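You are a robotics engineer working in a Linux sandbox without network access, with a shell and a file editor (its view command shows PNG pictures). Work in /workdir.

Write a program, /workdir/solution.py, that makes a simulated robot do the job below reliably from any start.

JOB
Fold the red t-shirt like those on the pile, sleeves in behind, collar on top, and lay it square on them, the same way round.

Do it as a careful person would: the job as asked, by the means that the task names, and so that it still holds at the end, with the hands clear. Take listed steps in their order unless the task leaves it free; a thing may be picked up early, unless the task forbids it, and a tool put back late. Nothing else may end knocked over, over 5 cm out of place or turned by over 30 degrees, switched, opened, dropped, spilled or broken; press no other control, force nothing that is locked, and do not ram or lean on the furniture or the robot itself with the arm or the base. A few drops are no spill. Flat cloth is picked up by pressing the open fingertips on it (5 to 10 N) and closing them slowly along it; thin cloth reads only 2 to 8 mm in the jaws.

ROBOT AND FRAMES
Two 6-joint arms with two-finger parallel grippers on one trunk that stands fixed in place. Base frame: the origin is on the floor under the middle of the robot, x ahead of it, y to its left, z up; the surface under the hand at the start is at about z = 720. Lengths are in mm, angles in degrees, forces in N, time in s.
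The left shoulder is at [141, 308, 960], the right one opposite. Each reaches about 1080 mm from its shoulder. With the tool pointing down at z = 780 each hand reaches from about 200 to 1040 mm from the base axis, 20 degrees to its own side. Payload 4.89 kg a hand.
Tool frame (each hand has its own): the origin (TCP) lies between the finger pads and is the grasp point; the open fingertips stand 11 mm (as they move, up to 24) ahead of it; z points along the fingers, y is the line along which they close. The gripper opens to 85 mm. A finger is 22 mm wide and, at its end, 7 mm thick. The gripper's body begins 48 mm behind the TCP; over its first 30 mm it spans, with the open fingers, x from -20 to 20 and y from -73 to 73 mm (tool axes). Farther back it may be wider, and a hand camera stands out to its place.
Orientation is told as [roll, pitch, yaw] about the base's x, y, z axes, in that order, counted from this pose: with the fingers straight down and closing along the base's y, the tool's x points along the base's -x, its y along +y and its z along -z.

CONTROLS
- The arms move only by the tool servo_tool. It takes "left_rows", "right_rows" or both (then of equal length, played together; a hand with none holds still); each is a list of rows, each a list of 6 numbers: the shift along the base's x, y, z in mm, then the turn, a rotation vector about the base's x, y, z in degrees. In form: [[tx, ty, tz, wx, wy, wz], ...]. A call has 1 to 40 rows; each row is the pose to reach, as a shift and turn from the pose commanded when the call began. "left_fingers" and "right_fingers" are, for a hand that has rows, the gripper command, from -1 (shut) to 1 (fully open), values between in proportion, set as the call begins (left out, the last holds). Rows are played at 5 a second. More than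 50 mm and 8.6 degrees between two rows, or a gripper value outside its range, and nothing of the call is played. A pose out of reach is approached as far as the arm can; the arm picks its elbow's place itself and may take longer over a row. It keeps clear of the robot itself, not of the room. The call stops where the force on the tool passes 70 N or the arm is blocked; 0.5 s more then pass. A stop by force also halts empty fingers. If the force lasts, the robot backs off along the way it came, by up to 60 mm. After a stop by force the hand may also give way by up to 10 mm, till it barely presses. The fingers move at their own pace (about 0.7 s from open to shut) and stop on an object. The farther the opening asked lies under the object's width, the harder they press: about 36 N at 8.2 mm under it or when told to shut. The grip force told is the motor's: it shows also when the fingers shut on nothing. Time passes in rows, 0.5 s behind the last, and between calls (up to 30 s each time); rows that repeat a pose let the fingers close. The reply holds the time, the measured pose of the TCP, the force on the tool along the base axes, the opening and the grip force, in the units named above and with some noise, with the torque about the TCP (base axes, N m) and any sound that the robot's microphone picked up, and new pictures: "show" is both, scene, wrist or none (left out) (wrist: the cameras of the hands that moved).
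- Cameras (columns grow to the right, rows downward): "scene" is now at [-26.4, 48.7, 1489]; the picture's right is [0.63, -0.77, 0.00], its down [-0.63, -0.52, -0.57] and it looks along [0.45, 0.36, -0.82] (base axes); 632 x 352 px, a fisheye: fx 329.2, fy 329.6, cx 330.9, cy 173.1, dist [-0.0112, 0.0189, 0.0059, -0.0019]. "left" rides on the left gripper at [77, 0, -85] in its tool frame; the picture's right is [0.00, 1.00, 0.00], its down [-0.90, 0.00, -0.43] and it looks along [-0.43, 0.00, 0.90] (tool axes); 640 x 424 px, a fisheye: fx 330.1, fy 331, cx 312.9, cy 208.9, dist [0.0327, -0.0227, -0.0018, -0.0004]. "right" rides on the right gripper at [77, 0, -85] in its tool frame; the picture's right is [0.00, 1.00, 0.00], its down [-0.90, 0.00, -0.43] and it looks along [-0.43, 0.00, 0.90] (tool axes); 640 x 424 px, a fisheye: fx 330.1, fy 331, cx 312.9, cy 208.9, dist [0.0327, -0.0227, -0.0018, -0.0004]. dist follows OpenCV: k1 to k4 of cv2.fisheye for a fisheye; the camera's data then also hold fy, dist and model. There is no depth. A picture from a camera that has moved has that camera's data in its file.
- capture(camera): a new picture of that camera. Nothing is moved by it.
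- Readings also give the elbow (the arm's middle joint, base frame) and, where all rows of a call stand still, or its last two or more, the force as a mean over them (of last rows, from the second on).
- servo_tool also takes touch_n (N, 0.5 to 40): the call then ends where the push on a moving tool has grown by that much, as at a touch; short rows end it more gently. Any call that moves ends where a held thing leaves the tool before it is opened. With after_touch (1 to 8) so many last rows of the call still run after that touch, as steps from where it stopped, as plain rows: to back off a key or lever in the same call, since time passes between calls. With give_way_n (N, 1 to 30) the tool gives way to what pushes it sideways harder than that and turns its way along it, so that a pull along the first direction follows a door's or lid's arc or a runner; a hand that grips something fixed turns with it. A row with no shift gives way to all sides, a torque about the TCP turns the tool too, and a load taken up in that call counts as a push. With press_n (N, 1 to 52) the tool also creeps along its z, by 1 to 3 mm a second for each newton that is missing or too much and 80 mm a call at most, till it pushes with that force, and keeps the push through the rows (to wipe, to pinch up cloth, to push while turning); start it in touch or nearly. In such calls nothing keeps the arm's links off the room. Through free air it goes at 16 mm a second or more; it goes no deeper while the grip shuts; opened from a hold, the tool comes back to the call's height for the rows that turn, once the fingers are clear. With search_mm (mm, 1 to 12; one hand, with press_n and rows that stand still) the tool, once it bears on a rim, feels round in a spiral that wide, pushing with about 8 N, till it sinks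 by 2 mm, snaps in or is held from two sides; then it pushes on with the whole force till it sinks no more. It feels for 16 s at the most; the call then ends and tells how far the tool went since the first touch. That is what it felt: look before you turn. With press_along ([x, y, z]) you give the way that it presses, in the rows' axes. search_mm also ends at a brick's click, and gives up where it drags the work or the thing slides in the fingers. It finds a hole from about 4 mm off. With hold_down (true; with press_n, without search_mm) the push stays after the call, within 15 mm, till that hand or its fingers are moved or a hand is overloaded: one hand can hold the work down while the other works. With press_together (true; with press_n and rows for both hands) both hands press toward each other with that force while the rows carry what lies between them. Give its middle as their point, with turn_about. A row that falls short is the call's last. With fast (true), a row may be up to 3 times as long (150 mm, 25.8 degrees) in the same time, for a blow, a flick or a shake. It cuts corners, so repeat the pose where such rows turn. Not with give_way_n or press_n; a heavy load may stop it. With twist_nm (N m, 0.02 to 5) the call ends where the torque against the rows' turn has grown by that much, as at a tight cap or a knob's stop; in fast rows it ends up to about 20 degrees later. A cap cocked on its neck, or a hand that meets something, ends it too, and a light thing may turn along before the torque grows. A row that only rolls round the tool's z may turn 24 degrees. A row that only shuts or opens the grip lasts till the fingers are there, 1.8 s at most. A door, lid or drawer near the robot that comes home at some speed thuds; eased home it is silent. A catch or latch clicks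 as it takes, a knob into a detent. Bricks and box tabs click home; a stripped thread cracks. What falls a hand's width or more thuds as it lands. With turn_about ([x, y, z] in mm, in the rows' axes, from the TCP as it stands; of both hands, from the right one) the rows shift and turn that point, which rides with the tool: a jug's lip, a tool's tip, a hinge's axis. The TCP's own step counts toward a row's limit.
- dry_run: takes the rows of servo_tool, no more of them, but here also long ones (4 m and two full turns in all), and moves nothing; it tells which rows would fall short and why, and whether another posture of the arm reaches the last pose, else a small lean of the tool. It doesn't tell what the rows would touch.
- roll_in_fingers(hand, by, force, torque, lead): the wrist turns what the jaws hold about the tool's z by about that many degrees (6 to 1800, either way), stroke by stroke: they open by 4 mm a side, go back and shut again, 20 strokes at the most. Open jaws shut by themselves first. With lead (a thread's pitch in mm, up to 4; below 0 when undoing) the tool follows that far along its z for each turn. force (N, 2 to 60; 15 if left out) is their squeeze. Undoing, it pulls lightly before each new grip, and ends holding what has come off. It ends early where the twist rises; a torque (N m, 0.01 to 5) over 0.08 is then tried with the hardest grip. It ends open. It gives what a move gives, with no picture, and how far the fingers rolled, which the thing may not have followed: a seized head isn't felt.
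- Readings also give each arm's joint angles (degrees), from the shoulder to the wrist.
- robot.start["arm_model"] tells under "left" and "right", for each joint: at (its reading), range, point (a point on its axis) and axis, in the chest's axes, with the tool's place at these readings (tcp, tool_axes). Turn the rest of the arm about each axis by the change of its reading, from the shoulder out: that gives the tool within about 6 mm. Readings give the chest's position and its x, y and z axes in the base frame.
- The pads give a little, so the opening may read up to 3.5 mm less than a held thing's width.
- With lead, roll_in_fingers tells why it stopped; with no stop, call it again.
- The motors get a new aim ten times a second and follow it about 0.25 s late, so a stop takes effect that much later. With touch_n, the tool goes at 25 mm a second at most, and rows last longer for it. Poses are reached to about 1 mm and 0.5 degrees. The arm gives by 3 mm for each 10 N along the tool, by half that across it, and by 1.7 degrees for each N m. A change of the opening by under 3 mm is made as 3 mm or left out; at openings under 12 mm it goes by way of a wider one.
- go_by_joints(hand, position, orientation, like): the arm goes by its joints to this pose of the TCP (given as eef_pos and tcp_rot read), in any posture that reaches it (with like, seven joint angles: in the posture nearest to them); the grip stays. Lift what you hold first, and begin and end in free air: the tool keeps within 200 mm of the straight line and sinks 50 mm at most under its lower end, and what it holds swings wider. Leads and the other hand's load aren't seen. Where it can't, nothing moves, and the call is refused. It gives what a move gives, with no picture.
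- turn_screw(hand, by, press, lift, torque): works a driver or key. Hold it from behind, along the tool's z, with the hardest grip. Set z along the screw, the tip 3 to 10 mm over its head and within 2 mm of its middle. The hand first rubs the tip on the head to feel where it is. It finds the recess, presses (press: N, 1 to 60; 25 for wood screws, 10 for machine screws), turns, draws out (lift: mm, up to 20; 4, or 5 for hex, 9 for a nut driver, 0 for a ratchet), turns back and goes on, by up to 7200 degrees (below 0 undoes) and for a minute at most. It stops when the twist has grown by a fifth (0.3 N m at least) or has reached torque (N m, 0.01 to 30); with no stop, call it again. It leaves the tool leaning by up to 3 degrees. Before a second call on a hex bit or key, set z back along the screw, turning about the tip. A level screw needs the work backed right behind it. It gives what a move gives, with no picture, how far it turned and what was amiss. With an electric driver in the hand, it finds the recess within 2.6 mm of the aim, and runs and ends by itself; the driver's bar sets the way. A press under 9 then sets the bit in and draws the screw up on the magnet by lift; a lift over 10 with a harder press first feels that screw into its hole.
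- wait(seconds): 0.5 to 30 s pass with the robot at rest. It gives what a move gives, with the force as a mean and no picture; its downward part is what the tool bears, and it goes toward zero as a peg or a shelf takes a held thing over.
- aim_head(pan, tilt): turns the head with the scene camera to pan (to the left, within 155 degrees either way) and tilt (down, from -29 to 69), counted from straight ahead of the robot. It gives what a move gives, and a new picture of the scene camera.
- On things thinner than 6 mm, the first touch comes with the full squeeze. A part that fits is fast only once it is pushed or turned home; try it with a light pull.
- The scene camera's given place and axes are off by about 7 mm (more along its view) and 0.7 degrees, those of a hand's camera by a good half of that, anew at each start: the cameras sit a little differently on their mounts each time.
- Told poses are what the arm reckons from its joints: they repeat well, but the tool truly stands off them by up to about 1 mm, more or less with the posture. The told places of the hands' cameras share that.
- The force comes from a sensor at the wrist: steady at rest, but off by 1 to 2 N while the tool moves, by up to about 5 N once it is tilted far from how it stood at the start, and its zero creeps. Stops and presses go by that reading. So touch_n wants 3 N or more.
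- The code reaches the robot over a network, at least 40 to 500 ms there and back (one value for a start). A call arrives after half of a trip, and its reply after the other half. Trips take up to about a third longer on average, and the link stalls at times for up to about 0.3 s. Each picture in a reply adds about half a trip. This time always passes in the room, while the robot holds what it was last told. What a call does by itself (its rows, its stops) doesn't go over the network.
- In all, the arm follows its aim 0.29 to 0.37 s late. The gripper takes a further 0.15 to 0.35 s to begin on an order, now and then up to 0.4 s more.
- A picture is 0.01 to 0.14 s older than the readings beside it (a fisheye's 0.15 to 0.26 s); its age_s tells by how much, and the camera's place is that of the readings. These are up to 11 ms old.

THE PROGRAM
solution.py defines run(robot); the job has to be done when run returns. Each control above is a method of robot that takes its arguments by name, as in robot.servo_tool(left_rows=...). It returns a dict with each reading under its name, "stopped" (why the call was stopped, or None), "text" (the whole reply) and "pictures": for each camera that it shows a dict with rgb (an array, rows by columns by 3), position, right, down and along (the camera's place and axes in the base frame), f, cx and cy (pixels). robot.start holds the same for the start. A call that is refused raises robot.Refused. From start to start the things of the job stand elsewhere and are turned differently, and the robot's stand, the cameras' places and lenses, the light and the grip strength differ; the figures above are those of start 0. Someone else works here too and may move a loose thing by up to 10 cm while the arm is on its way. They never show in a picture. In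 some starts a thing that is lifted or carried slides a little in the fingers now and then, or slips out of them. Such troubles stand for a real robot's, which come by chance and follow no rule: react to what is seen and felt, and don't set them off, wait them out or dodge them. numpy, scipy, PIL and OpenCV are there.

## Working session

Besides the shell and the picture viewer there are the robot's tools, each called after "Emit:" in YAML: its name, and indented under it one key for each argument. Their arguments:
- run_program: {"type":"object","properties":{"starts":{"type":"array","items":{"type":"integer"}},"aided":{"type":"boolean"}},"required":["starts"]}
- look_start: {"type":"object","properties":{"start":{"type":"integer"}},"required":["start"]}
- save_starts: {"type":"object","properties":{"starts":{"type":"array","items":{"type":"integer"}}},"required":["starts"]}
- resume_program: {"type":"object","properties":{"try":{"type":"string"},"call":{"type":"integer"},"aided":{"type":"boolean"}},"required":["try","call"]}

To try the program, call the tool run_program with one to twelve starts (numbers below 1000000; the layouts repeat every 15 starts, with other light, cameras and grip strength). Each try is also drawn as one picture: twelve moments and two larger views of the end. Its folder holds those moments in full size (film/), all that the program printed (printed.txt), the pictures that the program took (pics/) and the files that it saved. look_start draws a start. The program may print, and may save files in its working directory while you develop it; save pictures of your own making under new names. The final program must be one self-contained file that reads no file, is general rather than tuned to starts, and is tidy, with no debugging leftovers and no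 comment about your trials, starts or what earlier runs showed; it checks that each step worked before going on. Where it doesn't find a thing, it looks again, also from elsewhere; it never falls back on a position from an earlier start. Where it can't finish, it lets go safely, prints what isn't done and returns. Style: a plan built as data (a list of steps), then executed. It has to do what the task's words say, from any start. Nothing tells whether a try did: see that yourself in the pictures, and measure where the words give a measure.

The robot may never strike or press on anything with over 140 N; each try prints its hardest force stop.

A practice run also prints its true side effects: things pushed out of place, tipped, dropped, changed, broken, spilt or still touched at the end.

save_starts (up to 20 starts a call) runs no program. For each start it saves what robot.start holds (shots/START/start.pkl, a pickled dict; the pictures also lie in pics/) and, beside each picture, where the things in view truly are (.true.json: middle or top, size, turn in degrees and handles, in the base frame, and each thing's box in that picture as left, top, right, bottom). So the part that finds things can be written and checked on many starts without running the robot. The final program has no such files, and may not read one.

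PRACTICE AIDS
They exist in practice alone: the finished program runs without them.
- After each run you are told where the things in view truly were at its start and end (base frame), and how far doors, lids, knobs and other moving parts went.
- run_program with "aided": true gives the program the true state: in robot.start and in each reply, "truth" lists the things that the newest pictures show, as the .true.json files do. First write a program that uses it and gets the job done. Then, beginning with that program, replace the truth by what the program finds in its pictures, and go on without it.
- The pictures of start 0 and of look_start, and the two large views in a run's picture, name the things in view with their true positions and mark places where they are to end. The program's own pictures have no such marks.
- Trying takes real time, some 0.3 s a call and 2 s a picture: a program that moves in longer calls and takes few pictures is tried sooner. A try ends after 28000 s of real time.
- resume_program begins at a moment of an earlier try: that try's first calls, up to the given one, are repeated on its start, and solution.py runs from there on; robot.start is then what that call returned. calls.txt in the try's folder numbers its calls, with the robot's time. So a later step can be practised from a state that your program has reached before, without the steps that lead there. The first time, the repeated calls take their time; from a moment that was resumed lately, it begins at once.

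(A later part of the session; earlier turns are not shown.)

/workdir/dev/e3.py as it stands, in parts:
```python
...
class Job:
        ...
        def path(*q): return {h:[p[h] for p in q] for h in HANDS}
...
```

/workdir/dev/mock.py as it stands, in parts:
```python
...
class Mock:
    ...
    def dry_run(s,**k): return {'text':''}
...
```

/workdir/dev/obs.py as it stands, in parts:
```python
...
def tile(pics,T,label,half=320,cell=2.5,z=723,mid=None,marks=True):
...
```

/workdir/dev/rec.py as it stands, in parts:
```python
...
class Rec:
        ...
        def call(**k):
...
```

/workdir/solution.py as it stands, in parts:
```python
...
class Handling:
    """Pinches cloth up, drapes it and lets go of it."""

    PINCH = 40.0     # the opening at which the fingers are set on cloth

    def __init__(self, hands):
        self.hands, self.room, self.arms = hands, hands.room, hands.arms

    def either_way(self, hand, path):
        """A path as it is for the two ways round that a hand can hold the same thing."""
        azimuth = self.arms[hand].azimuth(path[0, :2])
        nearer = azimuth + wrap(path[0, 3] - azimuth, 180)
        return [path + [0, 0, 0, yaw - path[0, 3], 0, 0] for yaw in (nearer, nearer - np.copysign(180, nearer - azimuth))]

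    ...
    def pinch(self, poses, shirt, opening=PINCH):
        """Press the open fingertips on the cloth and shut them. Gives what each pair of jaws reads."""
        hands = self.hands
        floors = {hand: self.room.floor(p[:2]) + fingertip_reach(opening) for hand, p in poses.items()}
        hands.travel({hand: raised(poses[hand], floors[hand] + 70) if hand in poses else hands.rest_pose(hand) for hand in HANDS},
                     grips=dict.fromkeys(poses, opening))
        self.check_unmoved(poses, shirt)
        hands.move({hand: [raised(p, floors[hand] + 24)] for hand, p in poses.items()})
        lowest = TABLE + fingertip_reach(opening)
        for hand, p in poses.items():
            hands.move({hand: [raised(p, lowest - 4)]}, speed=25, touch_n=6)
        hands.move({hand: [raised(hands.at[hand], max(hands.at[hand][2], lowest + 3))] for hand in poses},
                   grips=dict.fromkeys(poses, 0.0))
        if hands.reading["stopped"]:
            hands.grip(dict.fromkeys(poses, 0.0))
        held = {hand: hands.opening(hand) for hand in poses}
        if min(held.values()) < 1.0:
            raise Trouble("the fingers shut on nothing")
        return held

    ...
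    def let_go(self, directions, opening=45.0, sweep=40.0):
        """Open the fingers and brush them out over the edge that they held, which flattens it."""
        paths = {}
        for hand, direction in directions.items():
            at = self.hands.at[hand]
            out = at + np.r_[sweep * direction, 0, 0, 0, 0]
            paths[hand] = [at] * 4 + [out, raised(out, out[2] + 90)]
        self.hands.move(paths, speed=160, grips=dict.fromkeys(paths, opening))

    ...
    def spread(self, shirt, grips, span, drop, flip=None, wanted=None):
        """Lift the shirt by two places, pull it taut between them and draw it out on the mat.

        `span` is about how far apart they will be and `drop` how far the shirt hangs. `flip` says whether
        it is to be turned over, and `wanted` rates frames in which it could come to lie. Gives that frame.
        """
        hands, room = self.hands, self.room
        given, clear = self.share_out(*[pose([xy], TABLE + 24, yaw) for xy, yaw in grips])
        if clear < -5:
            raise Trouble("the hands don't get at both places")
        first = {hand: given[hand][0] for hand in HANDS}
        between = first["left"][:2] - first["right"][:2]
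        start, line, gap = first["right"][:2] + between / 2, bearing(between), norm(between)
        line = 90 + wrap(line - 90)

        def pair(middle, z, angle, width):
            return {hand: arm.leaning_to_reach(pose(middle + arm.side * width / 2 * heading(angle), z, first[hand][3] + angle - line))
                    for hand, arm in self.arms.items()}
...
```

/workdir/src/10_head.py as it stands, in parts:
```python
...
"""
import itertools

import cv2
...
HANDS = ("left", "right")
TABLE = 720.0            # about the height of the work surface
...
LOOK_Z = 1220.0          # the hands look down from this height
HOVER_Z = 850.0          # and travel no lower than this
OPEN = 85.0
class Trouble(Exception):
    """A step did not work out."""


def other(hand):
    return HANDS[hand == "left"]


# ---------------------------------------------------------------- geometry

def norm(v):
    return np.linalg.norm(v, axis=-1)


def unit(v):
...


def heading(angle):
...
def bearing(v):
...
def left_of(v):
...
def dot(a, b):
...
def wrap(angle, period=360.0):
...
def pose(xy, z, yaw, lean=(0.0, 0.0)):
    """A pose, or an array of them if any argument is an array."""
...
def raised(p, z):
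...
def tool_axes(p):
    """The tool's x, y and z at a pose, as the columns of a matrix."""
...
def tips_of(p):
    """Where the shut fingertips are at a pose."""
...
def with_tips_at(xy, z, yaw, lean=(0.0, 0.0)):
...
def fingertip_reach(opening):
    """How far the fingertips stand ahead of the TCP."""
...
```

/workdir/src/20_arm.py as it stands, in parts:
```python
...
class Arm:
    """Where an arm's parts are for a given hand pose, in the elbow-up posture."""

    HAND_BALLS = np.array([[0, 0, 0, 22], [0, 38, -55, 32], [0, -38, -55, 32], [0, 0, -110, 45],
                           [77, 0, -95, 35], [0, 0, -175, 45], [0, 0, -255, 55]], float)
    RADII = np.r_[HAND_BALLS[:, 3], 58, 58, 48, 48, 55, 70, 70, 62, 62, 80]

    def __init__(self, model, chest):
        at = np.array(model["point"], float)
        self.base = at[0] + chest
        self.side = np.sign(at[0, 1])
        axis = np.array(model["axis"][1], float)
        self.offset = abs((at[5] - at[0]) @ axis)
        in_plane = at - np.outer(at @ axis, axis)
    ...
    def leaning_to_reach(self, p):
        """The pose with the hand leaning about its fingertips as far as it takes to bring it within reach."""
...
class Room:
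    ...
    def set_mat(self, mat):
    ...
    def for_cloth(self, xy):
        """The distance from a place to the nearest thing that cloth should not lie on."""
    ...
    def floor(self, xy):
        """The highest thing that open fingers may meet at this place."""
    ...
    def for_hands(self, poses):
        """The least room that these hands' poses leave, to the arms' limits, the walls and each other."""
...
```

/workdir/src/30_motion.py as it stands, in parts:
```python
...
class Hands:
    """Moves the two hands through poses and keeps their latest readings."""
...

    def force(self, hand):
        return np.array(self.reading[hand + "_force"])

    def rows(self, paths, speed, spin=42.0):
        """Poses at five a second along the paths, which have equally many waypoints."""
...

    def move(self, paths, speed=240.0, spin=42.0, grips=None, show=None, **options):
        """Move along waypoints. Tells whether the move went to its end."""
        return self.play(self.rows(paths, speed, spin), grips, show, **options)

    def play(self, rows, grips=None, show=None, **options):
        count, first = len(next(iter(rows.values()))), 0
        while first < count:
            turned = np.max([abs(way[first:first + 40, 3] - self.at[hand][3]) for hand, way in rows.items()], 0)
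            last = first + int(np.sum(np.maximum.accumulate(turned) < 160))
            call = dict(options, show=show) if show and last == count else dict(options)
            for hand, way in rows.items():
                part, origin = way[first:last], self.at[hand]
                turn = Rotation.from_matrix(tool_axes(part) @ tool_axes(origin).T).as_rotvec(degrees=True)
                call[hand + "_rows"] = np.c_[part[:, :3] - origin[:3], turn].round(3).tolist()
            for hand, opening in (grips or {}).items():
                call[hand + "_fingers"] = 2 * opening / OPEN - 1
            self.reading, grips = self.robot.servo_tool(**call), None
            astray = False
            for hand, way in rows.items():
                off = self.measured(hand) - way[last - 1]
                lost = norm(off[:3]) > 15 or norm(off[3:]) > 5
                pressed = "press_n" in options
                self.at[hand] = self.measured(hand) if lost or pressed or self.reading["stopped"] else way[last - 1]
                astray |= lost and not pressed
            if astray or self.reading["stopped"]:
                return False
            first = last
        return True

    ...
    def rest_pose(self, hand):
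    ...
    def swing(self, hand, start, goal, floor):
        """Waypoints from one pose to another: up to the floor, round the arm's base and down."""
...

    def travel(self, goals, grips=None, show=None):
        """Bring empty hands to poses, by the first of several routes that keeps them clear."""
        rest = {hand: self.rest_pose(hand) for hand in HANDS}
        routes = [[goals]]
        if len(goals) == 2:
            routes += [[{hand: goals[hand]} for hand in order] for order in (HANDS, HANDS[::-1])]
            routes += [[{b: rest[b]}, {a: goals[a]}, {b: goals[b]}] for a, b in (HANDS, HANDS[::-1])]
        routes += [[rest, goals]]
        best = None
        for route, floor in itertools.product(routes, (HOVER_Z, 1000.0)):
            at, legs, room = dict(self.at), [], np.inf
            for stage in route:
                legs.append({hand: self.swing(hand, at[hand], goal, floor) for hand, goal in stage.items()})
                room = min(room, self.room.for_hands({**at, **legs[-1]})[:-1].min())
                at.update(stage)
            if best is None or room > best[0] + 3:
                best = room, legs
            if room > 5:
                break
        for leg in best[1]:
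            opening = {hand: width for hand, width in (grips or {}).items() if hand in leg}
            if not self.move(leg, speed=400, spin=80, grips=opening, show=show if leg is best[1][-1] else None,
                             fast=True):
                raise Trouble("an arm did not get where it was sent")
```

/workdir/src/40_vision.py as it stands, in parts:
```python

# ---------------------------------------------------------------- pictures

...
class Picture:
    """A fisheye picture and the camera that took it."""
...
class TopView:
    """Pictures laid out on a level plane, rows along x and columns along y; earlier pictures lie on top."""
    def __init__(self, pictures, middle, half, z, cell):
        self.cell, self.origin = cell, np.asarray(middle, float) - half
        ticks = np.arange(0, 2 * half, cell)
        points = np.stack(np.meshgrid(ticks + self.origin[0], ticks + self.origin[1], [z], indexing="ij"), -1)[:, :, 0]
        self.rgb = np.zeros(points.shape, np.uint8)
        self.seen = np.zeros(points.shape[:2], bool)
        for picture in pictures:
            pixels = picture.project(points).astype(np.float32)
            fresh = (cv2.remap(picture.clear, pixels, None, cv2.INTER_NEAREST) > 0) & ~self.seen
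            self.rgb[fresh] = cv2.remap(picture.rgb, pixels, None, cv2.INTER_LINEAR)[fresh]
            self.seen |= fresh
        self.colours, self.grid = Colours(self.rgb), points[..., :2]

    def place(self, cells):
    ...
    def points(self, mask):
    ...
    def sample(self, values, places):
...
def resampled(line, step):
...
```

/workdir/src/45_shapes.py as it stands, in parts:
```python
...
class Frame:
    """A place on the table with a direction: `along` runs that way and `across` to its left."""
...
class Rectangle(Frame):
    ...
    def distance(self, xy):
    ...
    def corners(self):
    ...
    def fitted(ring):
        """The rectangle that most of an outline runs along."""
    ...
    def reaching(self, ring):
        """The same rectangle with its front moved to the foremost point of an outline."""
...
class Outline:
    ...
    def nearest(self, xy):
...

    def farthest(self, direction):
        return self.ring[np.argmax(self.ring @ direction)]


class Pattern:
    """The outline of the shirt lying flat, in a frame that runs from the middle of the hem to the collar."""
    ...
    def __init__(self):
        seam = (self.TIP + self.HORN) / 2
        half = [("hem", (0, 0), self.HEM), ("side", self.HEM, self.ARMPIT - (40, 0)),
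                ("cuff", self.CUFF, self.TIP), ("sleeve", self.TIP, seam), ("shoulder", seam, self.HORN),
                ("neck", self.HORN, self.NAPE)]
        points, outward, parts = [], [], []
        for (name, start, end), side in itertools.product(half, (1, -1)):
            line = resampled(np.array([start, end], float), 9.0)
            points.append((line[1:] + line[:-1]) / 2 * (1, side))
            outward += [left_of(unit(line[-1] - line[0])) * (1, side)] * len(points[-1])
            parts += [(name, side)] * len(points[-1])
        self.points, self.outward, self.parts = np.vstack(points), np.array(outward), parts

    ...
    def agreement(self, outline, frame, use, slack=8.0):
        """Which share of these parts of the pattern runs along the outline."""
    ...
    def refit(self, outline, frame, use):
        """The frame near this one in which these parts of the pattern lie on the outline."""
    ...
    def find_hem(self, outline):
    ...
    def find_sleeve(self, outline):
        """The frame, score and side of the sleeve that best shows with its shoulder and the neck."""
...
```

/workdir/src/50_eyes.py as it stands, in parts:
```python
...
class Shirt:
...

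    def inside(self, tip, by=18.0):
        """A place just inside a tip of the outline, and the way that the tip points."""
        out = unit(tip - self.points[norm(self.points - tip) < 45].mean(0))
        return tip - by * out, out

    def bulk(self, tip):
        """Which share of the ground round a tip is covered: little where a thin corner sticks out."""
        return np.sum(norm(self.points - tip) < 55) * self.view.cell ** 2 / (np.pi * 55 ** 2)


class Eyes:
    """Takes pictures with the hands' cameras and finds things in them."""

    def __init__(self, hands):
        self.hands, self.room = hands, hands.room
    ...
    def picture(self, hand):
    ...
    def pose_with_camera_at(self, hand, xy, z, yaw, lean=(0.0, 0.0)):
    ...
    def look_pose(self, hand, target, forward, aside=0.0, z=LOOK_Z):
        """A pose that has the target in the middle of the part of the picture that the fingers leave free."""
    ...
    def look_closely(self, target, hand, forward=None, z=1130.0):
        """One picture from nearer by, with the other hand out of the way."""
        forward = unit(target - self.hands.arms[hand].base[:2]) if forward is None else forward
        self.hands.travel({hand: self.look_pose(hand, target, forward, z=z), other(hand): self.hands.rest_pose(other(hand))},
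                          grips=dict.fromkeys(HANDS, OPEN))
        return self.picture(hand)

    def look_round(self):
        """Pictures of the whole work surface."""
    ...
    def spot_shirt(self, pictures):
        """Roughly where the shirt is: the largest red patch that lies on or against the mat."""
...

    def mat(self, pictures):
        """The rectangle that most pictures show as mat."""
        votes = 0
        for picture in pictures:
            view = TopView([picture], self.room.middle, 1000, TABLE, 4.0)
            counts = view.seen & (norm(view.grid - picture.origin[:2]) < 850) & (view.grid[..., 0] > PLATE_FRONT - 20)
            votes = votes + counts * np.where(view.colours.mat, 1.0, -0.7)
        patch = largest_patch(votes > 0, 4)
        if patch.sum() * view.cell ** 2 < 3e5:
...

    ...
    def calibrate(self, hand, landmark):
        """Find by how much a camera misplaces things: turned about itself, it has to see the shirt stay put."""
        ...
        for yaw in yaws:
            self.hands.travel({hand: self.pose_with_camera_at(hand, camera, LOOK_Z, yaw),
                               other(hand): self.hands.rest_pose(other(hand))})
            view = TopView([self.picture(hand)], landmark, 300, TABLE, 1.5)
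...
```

```bash
cd /workdir && rm -rf old/src_b && cp -r src old/src_b && python3 - <<'E'
import re
def sub(f,a,b):
    s=open(f).read(); assert s.count(a)==1,(f,a,s.count(a)); open(f,'w').write(s.replace(a,b))
sub('src/10_head.py','import itertools\n','import collections\nimport itertools\n')
sub('src/10_head.py','''    """A step did not work out."""
''','''    """A step did not work out."""


class Missed(Trouble):
    """The shirt was not picked up, so the step can be begun again."""


class NoRoom(Trouble):
    """The hands can't make this move."""
''')
sub('src/20_arm.py','58, 58, 48, 48, 55, 70, 70, 62, 62, 80]','58, 58, 48, 48, 55, 70, 70, 95, 115, 120]')
sub('src/30_motion.py','''                part, origin = way[first:last], self.at[hand]
                turn = Rotation.from_matrix(tool_axes(part) @ tool_axes(origin).T).as_rotvec(degrees=True)
                call[hand + "_rows"] = np.c_[part[:, :3] - origin[:3], turn].round(3).tolist()
''','''                call[hand + "_rows"] = self.steps_to(hand, way[first:last])
''')
sub('src/30_motion.py','''    def move(self, paths''','''    def steps_to(self, hand, poses):
        """Poses as the shifts and turns that lead to them from where the hand is."""
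        origin = self.at[hand]
        turn = Rotation.from_matrix(tool_axes(poses) @ tool_axes(origin).T).as_rotvec(degrees=True)
        return np.c_[poses[:, :3] - origin[:3], turn].round(3).tolist()

    def can_follow(self, paths):
        reply = self.robot.dry_run(**{hand + "_rows": self.steps_to(hand, path) for hand, path in paths.items()})
        return "would fall short" not in reply["text"]

    def move(self, paths''')
sub('src/30_motion.py','''    def force(self, hand):
        return np.array(self.reading[hand + "_force"])

''','')
sub('src/30_motion.py','''        """Bring empty hands to poses, by the first of several routes that keeps them clear."""
        rest = {hand: self.rest_pose(hand) for hand in HANDS}
        routes = [[goals]]
        if len(goals) == 2:
            routes += [[{hand: goals[hand]} for hand in order] for order in (HANDS, HANDS[::-1])]
            routes += [[{b: rest[b]}, {a: goals[a]}, {b: goals[b]}] for a, b in (HANDS, HANDS[::-1])]
        routes += [[rest, goals]]
''','''        """Bring empty hands to poses, by the first of several routes that keeps them clear. A hand with none rests."""
        rest = {hand: self.rest_pose(hand) for hand in HANDS}
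        goals = {**rest, **goals}
        routes = [[goals], *([{hand: goals[hand]} for hand in order] for order in (HANDS, HANDS[::-1])),
                  *([{b: rest[b]}, {a: goals[a]}, {b: goals[b]}] for a, b in (HANDS, HANDS[::-1])), [rest, goals]]
''')
sub('src/30_motion.py','def travel(self, goals, grips=None, show=None):','def travel(self, goals, grips=None):')
sub('src/30_motion.py','''grips=opening, show=show if leg is best[1][-1] else None,
                             fast=True):''','grips=opening, fast=True):')
sub('src/30_motion.py','''spin=42.0, grips=None, show=None, **options):''','''spin=42.0, grips=None, **options):''')
sub('src/30_motion.py','''spin), grips, show, **options)''','''spin), grips, **options)''')
sub('src/30_motion.py','''def play(self, rows, grips=None, show=None, **options):''','''def play(self, rows, grips=None, **options):''')
sub('src/30_motion.py','''            call = dict(options, show=show) if show and last == count else dict(options)
''','''            call = dict(options)
''')
sub('src/40_vision.py','self.cell, self.origin = cell, np.asarray(middle, float) - half','self.cell, self.z, self.origin = cell, z, np.asarray(middle, float) - half')
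sub('src/45_shapes.py','''    def farthest(self, direction):
        return self.ring[np.argmax(self.ring @ direction)]
''','''    def nearest_corner(self, xy):
        return min(self.ring[self.corners], key=lambda corner: norm(corner - xy))

    def farthest(self, direction):
        return self.ring[np.argmax(self.ring @ direction)]

    def straight_from(self, index):
        """How far the outline runs straight on from one of its points, on the side where that is farther."""
        lengths = []
        for way in (1, -1):
            run = self.ring[(index + way * np.arange(3, 55)) % len(self.ring)]
            off_chord = abs((run - run[0]) @ left_of(unit(run - run[0])).T)
            lengths.append(self.STEP * np.argmax(np.r_[np.triu(off_chord).max(0) > 8, True]))
        return max(lengths)

    def edge(self, frame, outward, within):
        """The straight line along the part that faces one way and lies within bounds in a frame.

        Gives it as a frame that faces outward, and how far that part stands out from it.
        """
        local = frame.local(self.ring)
        part = self.ring[(self.outward @ outward > 0.3) & (local > within[0]).all(1) & (local < within[1]).all(1)]
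        if len(part) < 10:
            raise Trouble("an edge of the shirt is not where it should be")
        *way, x, y = cv2.fitLine(part.astype(np.float32), cv2.DIST_HUBER, 2.0, 0.01, 0.01).ravel()
        line = Frame((x, y), left_of(way) * np.sign(left_of(way) @ outward))
        return line, line.local(part)[:, 0].max()
''')
sub('src/50_eyes.py','''    def inside(self, tip''','''    def depth(self, places):
        """How far inside the outline these places lie; below zero outside it."""
        inside, outside = (ndimage.distance_transform_edt(mask) for mask in (self.mask, ~self.mask))
        return self.view.sample(inside - outside, places) * self.view.cell

    def inside(self, tip''')
sub('src/50_eyes.py','''/ (np.pi * 55 ** 2)
''','''/ (np.pi * 55 ** 2)

    def tips(self):
        """The corners of the outline. First come thin ones with a straight flank, as a sleeve or the hem has."""
        outline = self.outline
        return outline.ring[sorted(outline.corners, key=lambda i: self.bulk(outline.ring[i]) - 0.0015 * outline.straight_from(i))]
''')
sub('src/50_eyes.py','''        self.hands.travel({hand: self.look_pose(hand, target, forward, z=z), other(hand): self.hands.rest_pose(other(hand))},
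                          grips=dict.fromkeys(HANDS, OPEN))''','''        self.hands.travel({hand: self.look_pose(hand, target, forward, z=z)}, grips=dict.fromkeys(HANDS, OPEN))''')
sub('src/50_eyes.py','''            self.hands.travel({hand: self.pose_with_camera_at(hand, camera, LOOK_Z, yaw),
                               other(hand): self.hands.rest_pose(other(hand))})''','''            self.hands.travel({hand: self.pose_with_camera_at(hand, camera, LOOK_Z, yaw)})''')
sub('src/50_eyes.py','''    def mat(self, pictures):''','''    def has_moved(self, shirt, hand):
        """Whether the shirt under a hand no longer lies as it was seen."""
        view = TopView([self.picture(hand)], self.hands.at[hand][:2], 130, shirt.view.z, 3.0)
        depth = shirt.depth(view.grid)
        changed = view.colours.mat & (depth > 20) | view.colours.red & (depth < -50) & (self.room.mat.distance(view.grid) < 0)
        return changed.sum() * view.cell ** 2 > 1500

    def mat(self, pictures):''')
E
cat > src/60_handling.py <<'E'


# ---------------------------------------------------------------- handling cloth

def fold_track(line, height, back, drag, resting):
    """The fingertips' track for a fold on the mat: up till the flap hangs free, then down over the flap.

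    `line` stands on the fold and faces the part that is to end on top. The fold comes to lie `drag` behind it.
    """
    rise, fall = np.linspace(0, 1, 4), np.linspace(0, 1, 7)
    return pose(line.at(np.r_[back * rise, back - (back + drag) * fall]),
                TABLE + np.r_[height * rise, height + (resting - height) * fall],
                bearing(line.forward) + 90, np.outer(np.r_[0 * rise, fall], line.forward))


def stack_track(line, back, hang, goal, top, descent, turn):
    """The fingertips' track from a line on the mat onto a pile. `descent` has places along it and heights over it."""
    rise, cross, yaw = np.linspace(0, 1, 4), np.r_[np.linspace(0, 1, 6)[1:], 1, 1], bearing(line.forward) + 90
    lifted, over = line.at(back), goal.at(descent[0][0])
    along, height = resampled(np.array(descent), 35.0).T
    return np.vstack([pose(line.at(back * rise), TABLE + (hang + 28) * rise, yaw),
                      pose(lifted + np.outer(cross, over - lifted), top + hang + 20, yaw + turn * cross),
                      pose(goal.at(along), top + height, yaw + turn,
                           np.outer(np.clip(1 - (height - height[-1]) / (height[0] - height[-1]), 0, 1), goal.forward))])


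class Handling:
    """Pinches cloth up, drapes it and lets go of it."""

    def __init__(self, hands, eyes):
        self.hands, self.eyes, self.room, self.arms = hands, eyes, hands.room, hands.arms
        self.taken = {}

    def either_way(self, hand, path):
        """A path as it is for the two ways round that a hand can hold the same thing."""
        azimuth = self.arms[hand].azimuth(path[0, :2])
        nearer = azimuth + wrap(path[0, 3] - azimuth, 180)
        return [path + [0, 0, 0, yaw - path[0, 3], 0, 0] for yaw in (nearer, nearer - np.copysign(180, nearer - azimuth))]

    def shares(self, *paths):
        """Every way to give each path to a hand, as (merit, room, paths by hand); the best comes first."""
        options = []
        for hands in itertools.permutations(HANDS, len(paths)):
            for ways in itertools.product(*map(self.either_way, hands, paths)):
                given, awkward = {}, 0.0
                for hand, way in zip(hands, ways):
                    arm = self.arms[hand]
                    given[hand] = arm.leaning_to_reach(way)
                    extra_lean = norm(given[hand][:, 4:] - way[:, 4:])
                    awkward += (0.03 * abs(way[0, 3] - arm.azimuth(way[0, :2])) + 0.002 * norm(way[0, :2] - arm.base[:2])
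                                + 1.5 * extra_lean[0] + 0.2 * extra_lean.max())
                room = self.room.for_hands(given).min()
                options.append((min(room, 35) + 2 * min(room - 8, 0) - awkward, room, given))
        return sorted(options, key=lambda option: -option[0])

    def hover(self, poses, opening):
        """Bring the open fingers over these poses."""
        if any(abs(self.room.pile.distance(p[:2])) < opening / 2 + 8 for p in poses.values()):
            raise NoRoom("the fingers would straddle the pile's edge")
        self.hands.travel({hand: raised(p, self.room.floor(p[:2]) + fingertip_reach(opening) + 70) for hand, p in poses.items()},
                          grips=dict.fromkeys(poses, opening))

    def pinch(self, poses, shirt, opening):
        """From above these poses, press the open fingertips on the cloth and shut them."""
        hands, lowest = self.hands, TABLE + fingertip_reach(opening)
        if any(self.eyes.has_moved(shirt, hand) for hand in poses):
            raise Missed("the shirt has been moved")
        hands.move({hand: [raised(p, hands.at[hand][2] - 46)] for hand, p in poses.items()})
        for hand, p in poses.items():
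            hands.move({hand: [raised(p, lowest - 4)]}, speed=25, touch_n=6)
        self.taken = {hand: raised(hands.at[hand], max(hands.at[hand][2], lowest + 3)) for hand in poses}
        if not hands.move({hand: [p] for hand, p in self.taken.items()}, grips=dict.fromkeys(poses, 0.0)):
            hands.grip(dict.fromkeys(poses, 0.0))
        if min(map(hands.opening, poses)) < 1.0:
            raise Missed("the fingers shut on nothing")

    def carry(self, paths, speed, **options):
        if not self.hands.move(paths, speed, **options) or min(map(self.hands.opening, paths)) < 0.5:
            raise Trouble("a move with the shirt was stopped, or the shirt slipped")

    def let_go(self, direction, opening):
        """Open the fingers and brush them out over the edge that they held, which flattens it."""
        paths = {}
        for hand in self.taken:
            at = self.hands.at[hand]
            out = at + np.r_[40 * direction, 0, 0, 0, 0]
            paths[hand] = [at] * 4 + [out, self.arms[hand].leaning_to_reach(raised(out, out[2] + 90))]
        self.taken = {}
        if not self.hands.move(paths, speed=160, grips=dict.fromkeys(paths, opening)):
            self.put_down()

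    def put_down(self):
        """After a mishap: lower what the hands hold to where they took it, let go and rise."""
        hands = self.hands
        if any(norm(hands.at[hand][:3] - p[:3]) > 20 for hand, p in self.taken.items()):
            hands.move({hand: [raised(hands.at[hand], max(hands.at[hand][2], HOVER_Z)), raised(p, HOVER_Z + 50), raised(p, p[2] + 40)]
                        for hand, p in self.taken.items()}, speed=160)
        self.taken = {}
        for hand in HANDS:
            at = hands.at[hand]
            hands.move({hand: [at] * 5 + [raised(at, max(at[2], HOVER_Z + 50))]}, speed=160, grips={hand: 50.0})

    def lay_out(self, shirt, grip, yaw):
        """Lift the shirt by one place and draw it out on the mat. Gives a frame there that faces along it."""
        room = self.room
        end, angle = room.places()
        way = heading(angle)
        cloth = np.min([room.for_cloth(end - back * way) - wide
                        for back, wide in ((0, 60), (150, 120), (300, 140), (450, 120), (580, 50))], 0)
        end, angle, way, cloth = (part[cloth > min(cloth.max() - 30, -10)] for part in (end, angle, way, cloth))
        best = None
        for hand, arm in self.arms.items():
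            last = pose(end, TABLE + 32, arm.azimuth(end) + wrap(angle - arm.azimuth(end), 180))
            high, tail = arm.leaning_to_reach(pose(end - 540 * way, TABLE + 540, last[:, 3])), end - 450 * way
            rooms = np.min([cloth, room.for_hands({hand: last}), room.for_hands({hand: high}) + 30,
                            room.for_hands({other(hand): pose(tail, TABLE + 24, self.arms[other(hand)].azimuth(tail))})], 0)
            for (first,) in self.either_way(hand, pose([grip], TABLE + 24, yaw)):
                first = arm.leaning_to_reach(first)
                score = (np.minimum(rooms, 40) + 2 * min(room.for_hands({hand: first}) - 10, 0) - 0.02 * norm(high[:, :2] - grip)
                         - 0.03 * abs(last[:, 3] - first[3]) - 0.1 * norm(high[:, 4:]) - 2 * norm(first[4:]))
                i = np.argmax(score)
                if best is None or score[i] > best[0]:
                    best = score[i], hand, first, high[i], last[i], way[i]
        _, hand, first, high, last, way = best
        if room.for_hands({hand: first}) < -10:
            raise NoRoom("no hand gets at this place")
        self.hover({hand: first}, 45)
        self.pinch({hand: first}, shirt, 45)
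        low = last + np.r_[-70 * way, 18, 0, 0, 0]
        down = self.arms[hand].leaning_to_reach(high + np.outer(np.linspace(0, 1, 5)[1:], low - high))
        up = self.hands.swing(hand, raised(self.hands.at[hand], 900), high, 0)
        self.carry({hand: np.vstack([up, high, high, down, last])}, 240)
        self.let_go(way, 45)
        return Frame(last[:2], -way)

    def spread(self, shirt, grips, span, drop, flip=None, wanted=None):
        """Lift the shirt by two places, pull it taut between them and draw it out on the mat.

        `span` is about how far apart they will be and `drop` how far the shirt hangs. `flip` says whether it is
        to be turned over, and `wanted` rates frames on the held edge that face along it. Gives the frame chosen.
        """
        options = [(merit, Pair(self.arms, {hand: path[0] for hand, path in given.items()}))
                   for merit, room, given in self.shares(*[pose([xy], TABLE + 24, yaw) for xy, yaw in grips]) if room > -3][:4]
        if not options:
            raise NoRoom("the hands don't get at both places")
        landings = [(merit, pair, *self.landing(pair, shirt, span, drop, flip, wanted)) for merit, pair in options]
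        _, pair, _, frame, angle = max(landings, key=lambda landing: landing[0] / 2 + landing[2])
        hands, run, top = self.hands, drop + 70, TABLE + drop + 60
        self.hover(pair.first, 40)
        self.pinch(pair.first, shirt, 40)
        self.carry(pair.lifted(frame.at(run), top, angle, np.linspace(0, 1, 5)), 240)
        pull = heading(angle) * max(span + 60 - pair.gap, 30) / 2
        hands.move({hand: [hands.at[hand] + np.r_[arm.side * pull, 0, 0, 0, 0]] for hand, arm in self.arms.items()},
                   speed=50, touch_n=3.5)
        width = norm(tips_of(hands.at["left"]) - tips_of(hands.at["right"])) - 16
        self.carry(pair.at(frame.at(np.r_[np.linspace(run, 60, 5), 0]), np.r_[np.linspace(top, TABLE + 50, 5), TABLE + 30], angle, width), 220)
        self.let_go(-frame.forward, 45)
        return frame

    def landing(self, pair, shirt, span, drop, flip, wanted):
        """Where best to draw out the shirt that this pair of hands holds: a score, the frame and the hands' line."""
        room, run, top = self.room, drop + 70, TABLE + drop + 60
        lying = np.sign(dot(shirt.points.mean(0) - pair.middle, heading(pair.angle - 90)))
        senses = (1, -1) if flip is None else (lying if flip else -lying,)
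        end, angle = room.places()
        end, angle = end[abs(angle - 90) < 100], angle[abs(angle - 90) < 100]
        frame = Frame(np.tile(end, (len(senses), 1)), np.vstack([-sense * heading(angle - 90) for sense in senses]))
        cloth = np.min([room.for_cloth(frame.at(back, wide * side)) for side in (-1, 0, 1) for back, wide
                        in ((-35, span / 2), (drop / 3, 200), (drop * 0.7, 250), (drop, 200), (run, 130))], 0)
        keep = cloth > min(cloth.max() - 30, 0)
        frame, angle, cloth = Frame(frame.origin[keep], frame.forward[keep]), np.tile(angle, len(senses))[keep], cloth[keep]
        low, high = pair.at(frame.at(-40), TABLE + 24, angle, span), pair.at(frame.at(run), top, angle, span)
        clear = np.min([room.for_hands(low), room.for_hands(high) + 5,
                        *(room.for_hands(pair.lifted(frame.at(run), top, angle, share)) + 5 for share in (0.5, 1.0))], 0)
        score = (np.minimum(np.minimum(cloth, clear + 20), 40) + 2 * np.minimum(clear - 10, 0) + (wanted(frame) if wanted else 0)
                 - 0.03 * abs(angle - 90) - 0.02 * abs(angle - pair.angle) - 0.01 * norm(frame.at(run) - pair.middle))
        for hand in HANDS:
            lean = norm(high[hand][:, 4:])
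            score -= 0.1 * lean + 0.4 * np.maximum(lean - 25, 0) + 2 * norm(low[hand][:, 4:])
        i = np.argmax(score)
        return score[i], Frame(frame.origin[i], frame.forward[i]), angle[i]

    def follow(self, shirt, track, offsets, opening, tilt=28.0):
        """Pinch up a ridge at these offsets along it, take it along a track and let go of it.

        The track's lean is a share of `tilt`. Where the hands need room they tilt less, or lean apart.
        """
        leaving = -unit(track[-1, 4:])
        track = np.vstack([track, track[-1] + np.r_[40 * leaving, 0, 0, 0, 0]])
        along, lifted = heading(track[:, 3]), np.arange(len(track))[:, None] > 0
        options = []
        for share, parted in itertools.product((1.0, 0.5, 0.0), (0, 8, 16) if len(offsets) > 1 else (0,)):
            paths = [with_tips_at(track[:, :2] + offset * along, track[:, 2], track[:, 3],
                                  share * tilt * track[:, 4:] - parted * np.sign(offset) * along * lifted) for offset in offsets]
            merit, room, given = self.shares(*paths)[0]
            options.append((merit + 12 * share - parted, room, given))
        for _, room, given in sorted(options, key=lambda option: -option[0])[:4]:
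            if room > -25:
                first = {hand: path[0] for hand, path in given.items()}
                self.hover(first, opening)
                if self.hands.can_follow(given):
                    self.pinch(first, shirt, opening)
                    self.carry({hand: path[1:-1] for hand, path in given.items()}, 135, spin=35)
                    return self.let_go(leaving, 30)
        raise NoRoom("the hands have no room for this fold")

    def feel_height(self, xy, above):
        """The height at which shut fingertips meet something as they come down on a place."""
        (hand, (p,)), = self.shares(with_tips_at([xy], above, bearing(xy)))[0][2].items()
        self.hands.travel({hand: p}, grips={hand: 0.0})
        touched = not self.hands.move({hand: [p - [0, 0, above - TABLE - 10, 0, 0, 0]]}, speed=25, touch_n=3.5)
        height = tips_of(self.hands.at[hand])[2]
        self.hands.move({hand: [p]})
        if not touched:
            raise Trouble("the pile is not where it was seen")
        return height - 1

    def stretch(self, xy, z, yaw):
        """Press the fingertips on the cloth and part them, which pulls a pleat between them flat."""
        hands = self.hands
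        (hand, (p,)), = self.shares(with_tips_at([xy], z + 50, yaw))[0][2].items()
        hands.travel({hand: p}, grips={hand: 45.0})
        hands.move({hand: [p - [0, 0, 55, 0, 0, 0]]}, speed=25, touch_n=4)
        for opening in np.linspace(45, OPEN, 5):
            hands.play({hand: np.array([hands.at[hand]] * 3)}, grips={hand: opening}, press_n=9)
        hands.move({hand: [p]}, speed=120)


class Pair:
    """Two hands that hold the cloth and move as one."""

    def __init__(self, arms, first):
        self.arms, self.first = arms, first
        between = first["left"][:2] - first["right"][:2]
        self.middle, self.gap, self.angle = first["right"][:2] + between / 2, norm(between), 90 + wrap(bearing(between) - 90)

    def at(self, middle, z, angle, width):
        return {hand: arm.leaning_to_reach(pose(middle + arm.side * width / 2 * heading(angle), z, self.first[hand][3] + angle - self.angle))
                for hand, arm in self.arms.items()}

    def lifted(self, middle, z, angle, share):
        """The poses at some share of the way from where the cloth was taken up to this place."""
        return self.at(self.middle + (middle - self.middle) * np.asarray(share)[..., None], np.interp(share, (0, 0.7), (HOVER_Z, z)),
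                       self.angle + (angle - self.angle) * share, self.gap - 10)
E
cat > src/70_job.py <<'E'


# ---------------------------------------------------------------- the job

class Job:
    """The steps of the job. Each ends with a look at the shirt, and raises Trouble if it didn't work."""

    MOVES = 22           # at most this many moves go into spreading the shirt out
    SIZE_SLACK = 25.0    # how far a neat shirt's size and edges may be off the pile's
    STICKING_OUT = 15.0

    def __init__(self, robot):
        self.hands = Hands(robot)
        self.room, self.eyes = self.hands.room, Eyes(self.hands)
        self.handling, self.pattern = Handling(self.hands, self.eyes), Pattern()
        self.shirt = None    # as last seen
        self.frame = None    # from the middle of its hem to its collar, once it lies flat
        self.laid = None     # on the part that was last held, facing the rest
        self.moves = []
        self.chance = np.random.default_rng(0)

    def look(self, near=None, z=TABLE + 5):
        self.shirt = self.eyes.shirt(self.shirt.middle if near is None else near, z)

    def look_again(self):
        """See where the shirt is now, taking it to have kept its shape."""
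        before = self.shirt
        self.look(z=before.view.z)
        if self.frame is not None:
            self.frame = Frame(self.frame.origin + self.shirt.middle - before.middle, self.frame.forward)

    # Finding things

    def survey(self):
        hands, eyes, room = self.hands, self.eyes, self.room
        start = hands.robot.start["pictures"]
        if not eyes.looked_round:
            near = eyes.spot_shirt([Picture(start[hand], hands.at[hand]) for hand in HANDS] + [Picture(start["scene"])])
            room.middle = room.middle if near is None else near
        hands.move({hand: [hands.arms[hand].leaning_to_reach(raised(hands.at[hand], 1150))] for hand in HANDS})
        pictures = eyes.look_round()
        room.set_mat(eyes.mat(pictures))
        near = eyes.spot_shirt(pictures)
        near = room.middle if near is None else near
        for hand in HANDS:
            eyes.calibrate(hand, near)
        room.pile = eyes.pile(eyes.spot_pile(pictures))
        room.pile_top = self.handling.feel_height(room.pile.origin, TABLE + 120)
        self.look(near)

    # Spreading the shirt out

    def spread_out(self):
        """Handle the shirt till it lies flat and face up, where and how it can be folded."""
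        self.moves.append(None)
        while (choice := self.next_move()) is not None:
            if sum(move is not None for move in self.moves) >= self.MOVES:
                raise Trouble("the shirt does not come to lie flat")
            self.moves.append(choice[0])
            try:
                self.laid = choice[0](*choice[1:])
            except Trouble:
                self.moves.append(None)
                self.handling.put_down()
                self.look()
            else:
                self.look(self.laid.at(200))

    def next_move(self):
        """The move that gets most out of how the shirt lies, with its arguments; None if it is ready to be folded."""
        shirt, outline, moves = self.shirt, self.shirt.outline, self.moves
        if shirt.depth(self.room.pile.origin[None])[0] > 0:
            return (self.take_off_pile,)
        body, hem_score = self.pattern.find_hem(outline)
        self.frame = self.flat_frame(body) if hem_score > 0.7 else None
        face_up, hem_holds = shirt.print_area > 1000, moves[-4:].count(self.hold_by_hem)
        if self.frame is not None and face_up and (hem_holds > 2 or self.handiness(self.frame) > -20):
            return None
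        if moves[-4:].count(None) < 2:
            if self.frame is not None and not face_up:
                return self.hold_by_sleeves, self.frame, True
            if (self.frame is not None or hem_score > 0.8) and hem_holds < 3:
                return self.hold_by_hem, body
            top, sleeve_score, side = self.pattern.find_sleeve(outline)
            sleeve, opposite = (top.at(*Pattern.TIP * (1, s)) for s in (side, -side))
            missing = norm(outline.nearest_corner(opposite) - opposite)
            shows = sleeve_score > 0.85 and missing < 130 or sleeve_score > 0.7 and missing < 60 and hem_score < 0.6
            if shows and moves[-3:].count(self.hold_by_sleeves) < 2:
                return self.hold_by_sleeves, top, not face_up
            if moves[-1] == self.draw_out:
                head = outline.farthest(-self.laid.forward)
                tail = outline.ring[np.argmax(norm(outline.ring - head))]
                if norm(tail - head) > 440:
                    return self.hold_by_ends, head, tail
                if moves[-3:].count(self.draw_out) < 3:
                    return self.draw_out, tail
            elif sleeve_score > 0.76:
                return self.draw_out, outline.nearest_corner(sleeve)
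            elif moves[-1] == self.hold_by_ends and moves.count(self.hold_by_ends) % 3:
                return self.draw_out, outline.farthest(self.laid.forward)
        tips = shirt.tips()[:3 if self.draw_out in moves else 1]
        return self.draw_out, tips[self.chance.integers(len(tips))]

    def neck(self, frame):
        """The middle of the neck near where this frame has it, or None if the outline doesn't show it there."""
        outline, chosen = self.shirt.outline, self.pattern.chosen
        frame = self.pattern.refit(outline, frame, chosen(("neck", "shoulder")))
        return frame.at(*Pattern.NAPE) if self.pattern.agreement(outline, frame, chosen(("neck",))) > 0.7 else None

    def flat_frame(self, body):
        """The frame from hem to collar, or None if the shirt doesn't lie flat between them."""
        nape = self.neck(body)
        if nape is None or (abs(body.local(nape) - Pattern.NAPE) > (22, 25)).any() or self.shirt.area < 118000:
            return None
        return Frame(body.origin, unit(nape - body.origin))

    def off_course(self, forward):
        """By how much the collar points away from the way that is best for the move onto the pile."""
        return abs(wrap(bearing(forward) - np.clip(bearing(self.room.pile.forward), -20, 20)))

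    def handiness(self, frame):
        """Rates a flat shirt's frame, from 0 down: by the room that the hands have for each fold, and by its way round."""
        rooms = []
        for ends in [((15, 150 * side), (384, 150 * side)) for side in (1, -1)] + [((207, 100), (207, -100))]:
            places = [frame.at(*end) for end in ends]
            options = []
            for hands in (HANDS, HANDS[::-1]):
                poses = {}
                for hand, xy, facing in zip(hands, places, places[::-1]):
                    azimuth = self.hands.arms[hand].azimuth(xy)
                    poses[hand] = pose(xy, TABLE + 24, azimuth + wrap(bearing(facing - xy) - azimuth, 360 if ends[0][0] == ends[1][0] else 180))
                options.append(self.room.for_hands(poses))
            rooms.append(np.max(options, 0))
        return 0.5 * np.minimum(np.min(rooms, 0) - 30, 0) - 0.5 * np.maximum(self.off_course(frame.forward) - 15, 0)

    def draw_out(self, tip):
        grip, out = self.shirt.inside(tip, 20)
        return self.handling.lay_out(self.shirt, grip, bearing(out))

    def take_off_pile(self):
        pile = self.room.pile
        places = pile.at(*np.array([(60, 40), (60, -40), (0, 0)]).T)
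        laid = self.handling.lay_out(self.shirt, places[np.argmax(self.shirt.depth(places) > 0)], bearing(pile.forward))
        self.room.pile = self.eyes.pile(pile.origin)
        return laid

    def hold_by_ends(self, *tips):
        """The ends of a shirt drawn out long are a sleeve and the opposite corner of the hem. This bares the other sleeve."""
        grips = [(grip, bearing(out)) for grip, out in map(self.shirt.inside, tips)]
        return self.handling.spread(self.shirt, grips, 470, 380)

    def hold_by_sleeves(self, frame, flip):
        """This lays the body flat and bares both corners of the hem."""
        tips = [self.shirt.outline.nearest_corner(frame.at(*Pattern.TIP * (1, side))) for side in (1, -1)]
        grips = [(grip, bearing(out) + 90) for grip, out in map(self.shirt.inside, tips)]
        return self.handling.spread(self.shirt, grips, 440, 380, flip,
                                    lambda laid: -0.2 * np.maximum(self.off_course(-laid.forward) - 45, 0))

    def hold_by_hem(self, frame):
        """This lays the shoulders and the collar flat as well."""
        grips = []
        for side in (1, -1):
            out = unit(frame.at(-1, side) - frame.origin)
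            grips.append((self.shirt.outline.nearest(frame.at(0, side * Pattern.HEM[1]) + 25 * out) - 18 * out, bearing(out)))
        return self.handling.spread(self.shirt, grips, 290, 440, False, self.handiness)

    # Folding

    def fold_side(self, side, drag):
        """Fold one side with its sleeve in behind."""
        frame, half = self.frame, self.room.pile.size[1] / 2 - 2
        length = frame.local(self.shirt.outline.ring)[:, 0].max()
        low, high = frame.at(15, side * (half + 5)), frame.at(length - 44, side * (half + 8))
        line = Frame((low + high) / 2, -side * left_of(unit(high - low)))
        self.handling.follow(self.shirt, fold_track(line, 160, 152, drag, 12), np.array([0.5, -0.5]) * norm(high - low), 40)
        self.look()

        outline = self.shirt.outline
        edge, sticking_out = outline.edge(frame, -line.forward, ((25, -400), (length - 70, 400)))
        frame = Frame(edge.at(-half), -side * left_of(edge.forward))
        hem, _ = outline.edge(frame, -frame.forward, ((-300, -half), (-100, half)))
        self.frame = Frame(frame.at(frame.local(hem.origin)[0]), frame.forward)
        nape = self.neck(self.frame)
        if sticking_out > self.STICKING_OUT or nape is None or abs(self.frame.local(nape)[1]) > 22:
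            raise Trouble("the side is not folded straight")

    def folded(self, forward):
        """The rectangle round the folded shirt, with this way to the front."""
        ring = self.shirt.outline.ring
        shape = Rectangle.fitted(ring).facing(forward).reaching(ring)
        if shape.distance(ring).max() > self.STICKING_OUT:
            raise Trouble("something sticks out of the folded shirt")
        return shape

    def stack(self):
        """Fold the lower half in behind and lay the shirt on the pile: with both hands if they get there."""
        room = self.room
        room.pile = self.eyes.pile(room.pile.origin)
        strip = self.folded(self.frame.forward)
        if abs(strip.size[1] - room.pile.size[1]) > self.SIZE_SLACK:
            raise Trouble("the shirt is not as wide as the pile")
        offsets = np.array([1, -1]) * max(strip.size[1] / 2 - 24, 64)
        try:
            self.fold_onto_pile(strip, offsets)
        except NoRoom:
            self.turn_onto_pile(strip, offsets)
        self.look(room.pile.origin, room.pile_top + 14)

    def fold_onto_pile(self, strip, offsets):
        """Lift the shirt along its cross fold and drape it on the pile as it hangs."""
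        pile, top = self.room.pile, self.room.pile_top
        upper, rim = pile.size[0] - 3, pile.size[0] / 2
        line, hang = Frame(strip.at(strip.size[0] / 2 - upper), strip.forward), upper - 25
        track = stack_track(line, 190, hang, pile, top, [(rim + 40, hang + 10), (24 - rim, 22)],
                            wrap(bearing(pile.forward) - bearing(strip.forward)))
        self.handling.follow(self.shirt, track, offsets, 56)

    def turn_onto_pile(self, strip, offsets):
        """Finish the fold on the mat, face down, then turn the shirt over onto the pile with one hand and smooth it."""
        handling, pile, top = self.handling, self.room.pile, self.room.pile_top
        line, rim = Frame(strip.at(strip.size[0] / 2 - pile.size[0] - 9), -strip.forward), pile.size[0] / 2
        handling.follow(self.shirt, fold_track(line, 232, 100, 160, 22), offsets, 56, tilt=0)
        self.look(line.at(-80), TABLE + 16)
        packet = self.folded(line.forward)
        line, hang = Frame(packet.at(22 - packet.size[0] / 2), packet.forward), packet.size[0] - 44
        descent = [(rim + 70, hang - 30), (rim - 10, hang - 30), (41 - rim, 22)]
        track = stack_track(line, 150, hang, pile, top, descent, wrap(bearing(pile.forward) - bearing(packet.forward) + 180))
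        handling.follow(self.shirt, track, [0.0], 60)
        self.look(pile.origin, top + 14)
        handling.stretch(pile.at(rim - 50), top, bearing(pile.forward))

    def inspect(self):
        pile, shirt = self.room.pile, self.shirt
        packet = self.folded(pile.forward)
        edges = abs(pile.local(packet.corners()) - pile.local(pile.corners()))
        if max(abs(packet.size - pile.size).max(), edges.max()) > self.SIZE_SLACK:
            raise Trouble("the shirt does not lie square on the pile")
        if shirt.print_area < 1000:
            raise Trouble("the front of the shirt is not on top")


# ---------------------------------------------------------------- the plan

Step = collections.namedtuple("Step", "name action arguments again_from")
ATTEMPTS = 5


def plan(job):
    """The steps in their order. A step that fails names the one from which the work is taken up again."""
    return [
        Step("find the mat, the pile and the shirt", job.survey, (), 0),
        Step("spread the shirt out, face up", job.spread_out, (), 1),
        Step("fold its left side in behind", job.fold_side, (1, 25), 1),
        Step("fold its right side in behind", job.fold_side, (-1, 0), 1),
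        Step("fold it in half and lay it on the pile", job.stack, (), 1),
        Step("see that it lies neatly", job.inspect, (), 1),
    ]


def run(robot):
    job = Job(robot)
    steps, index, failures = plan(job), 0, 0
    while index < len(steps) and failures < ATTEMPTS:
        step = steps[index]
        try:
            if failures and job.handling.disturbed:
                job.look_again()
            step.action(*step.arguments)
            index += 1
        except (Trouble, robot.Refused) as trouble:
            print(f"Could not {step.name}: {trouble}.")
            failures += 1
            job.handling.put_down()
            index = index if isinstance(trouble, Missed) else step.again_from
    if index < len(steps):
        print("Not done: " + "; ".join(step.name for step in steps[index:]) + ".")
    else:
        print("The folded shirt lies on the pile.")
E
```

```text
(no output)
```

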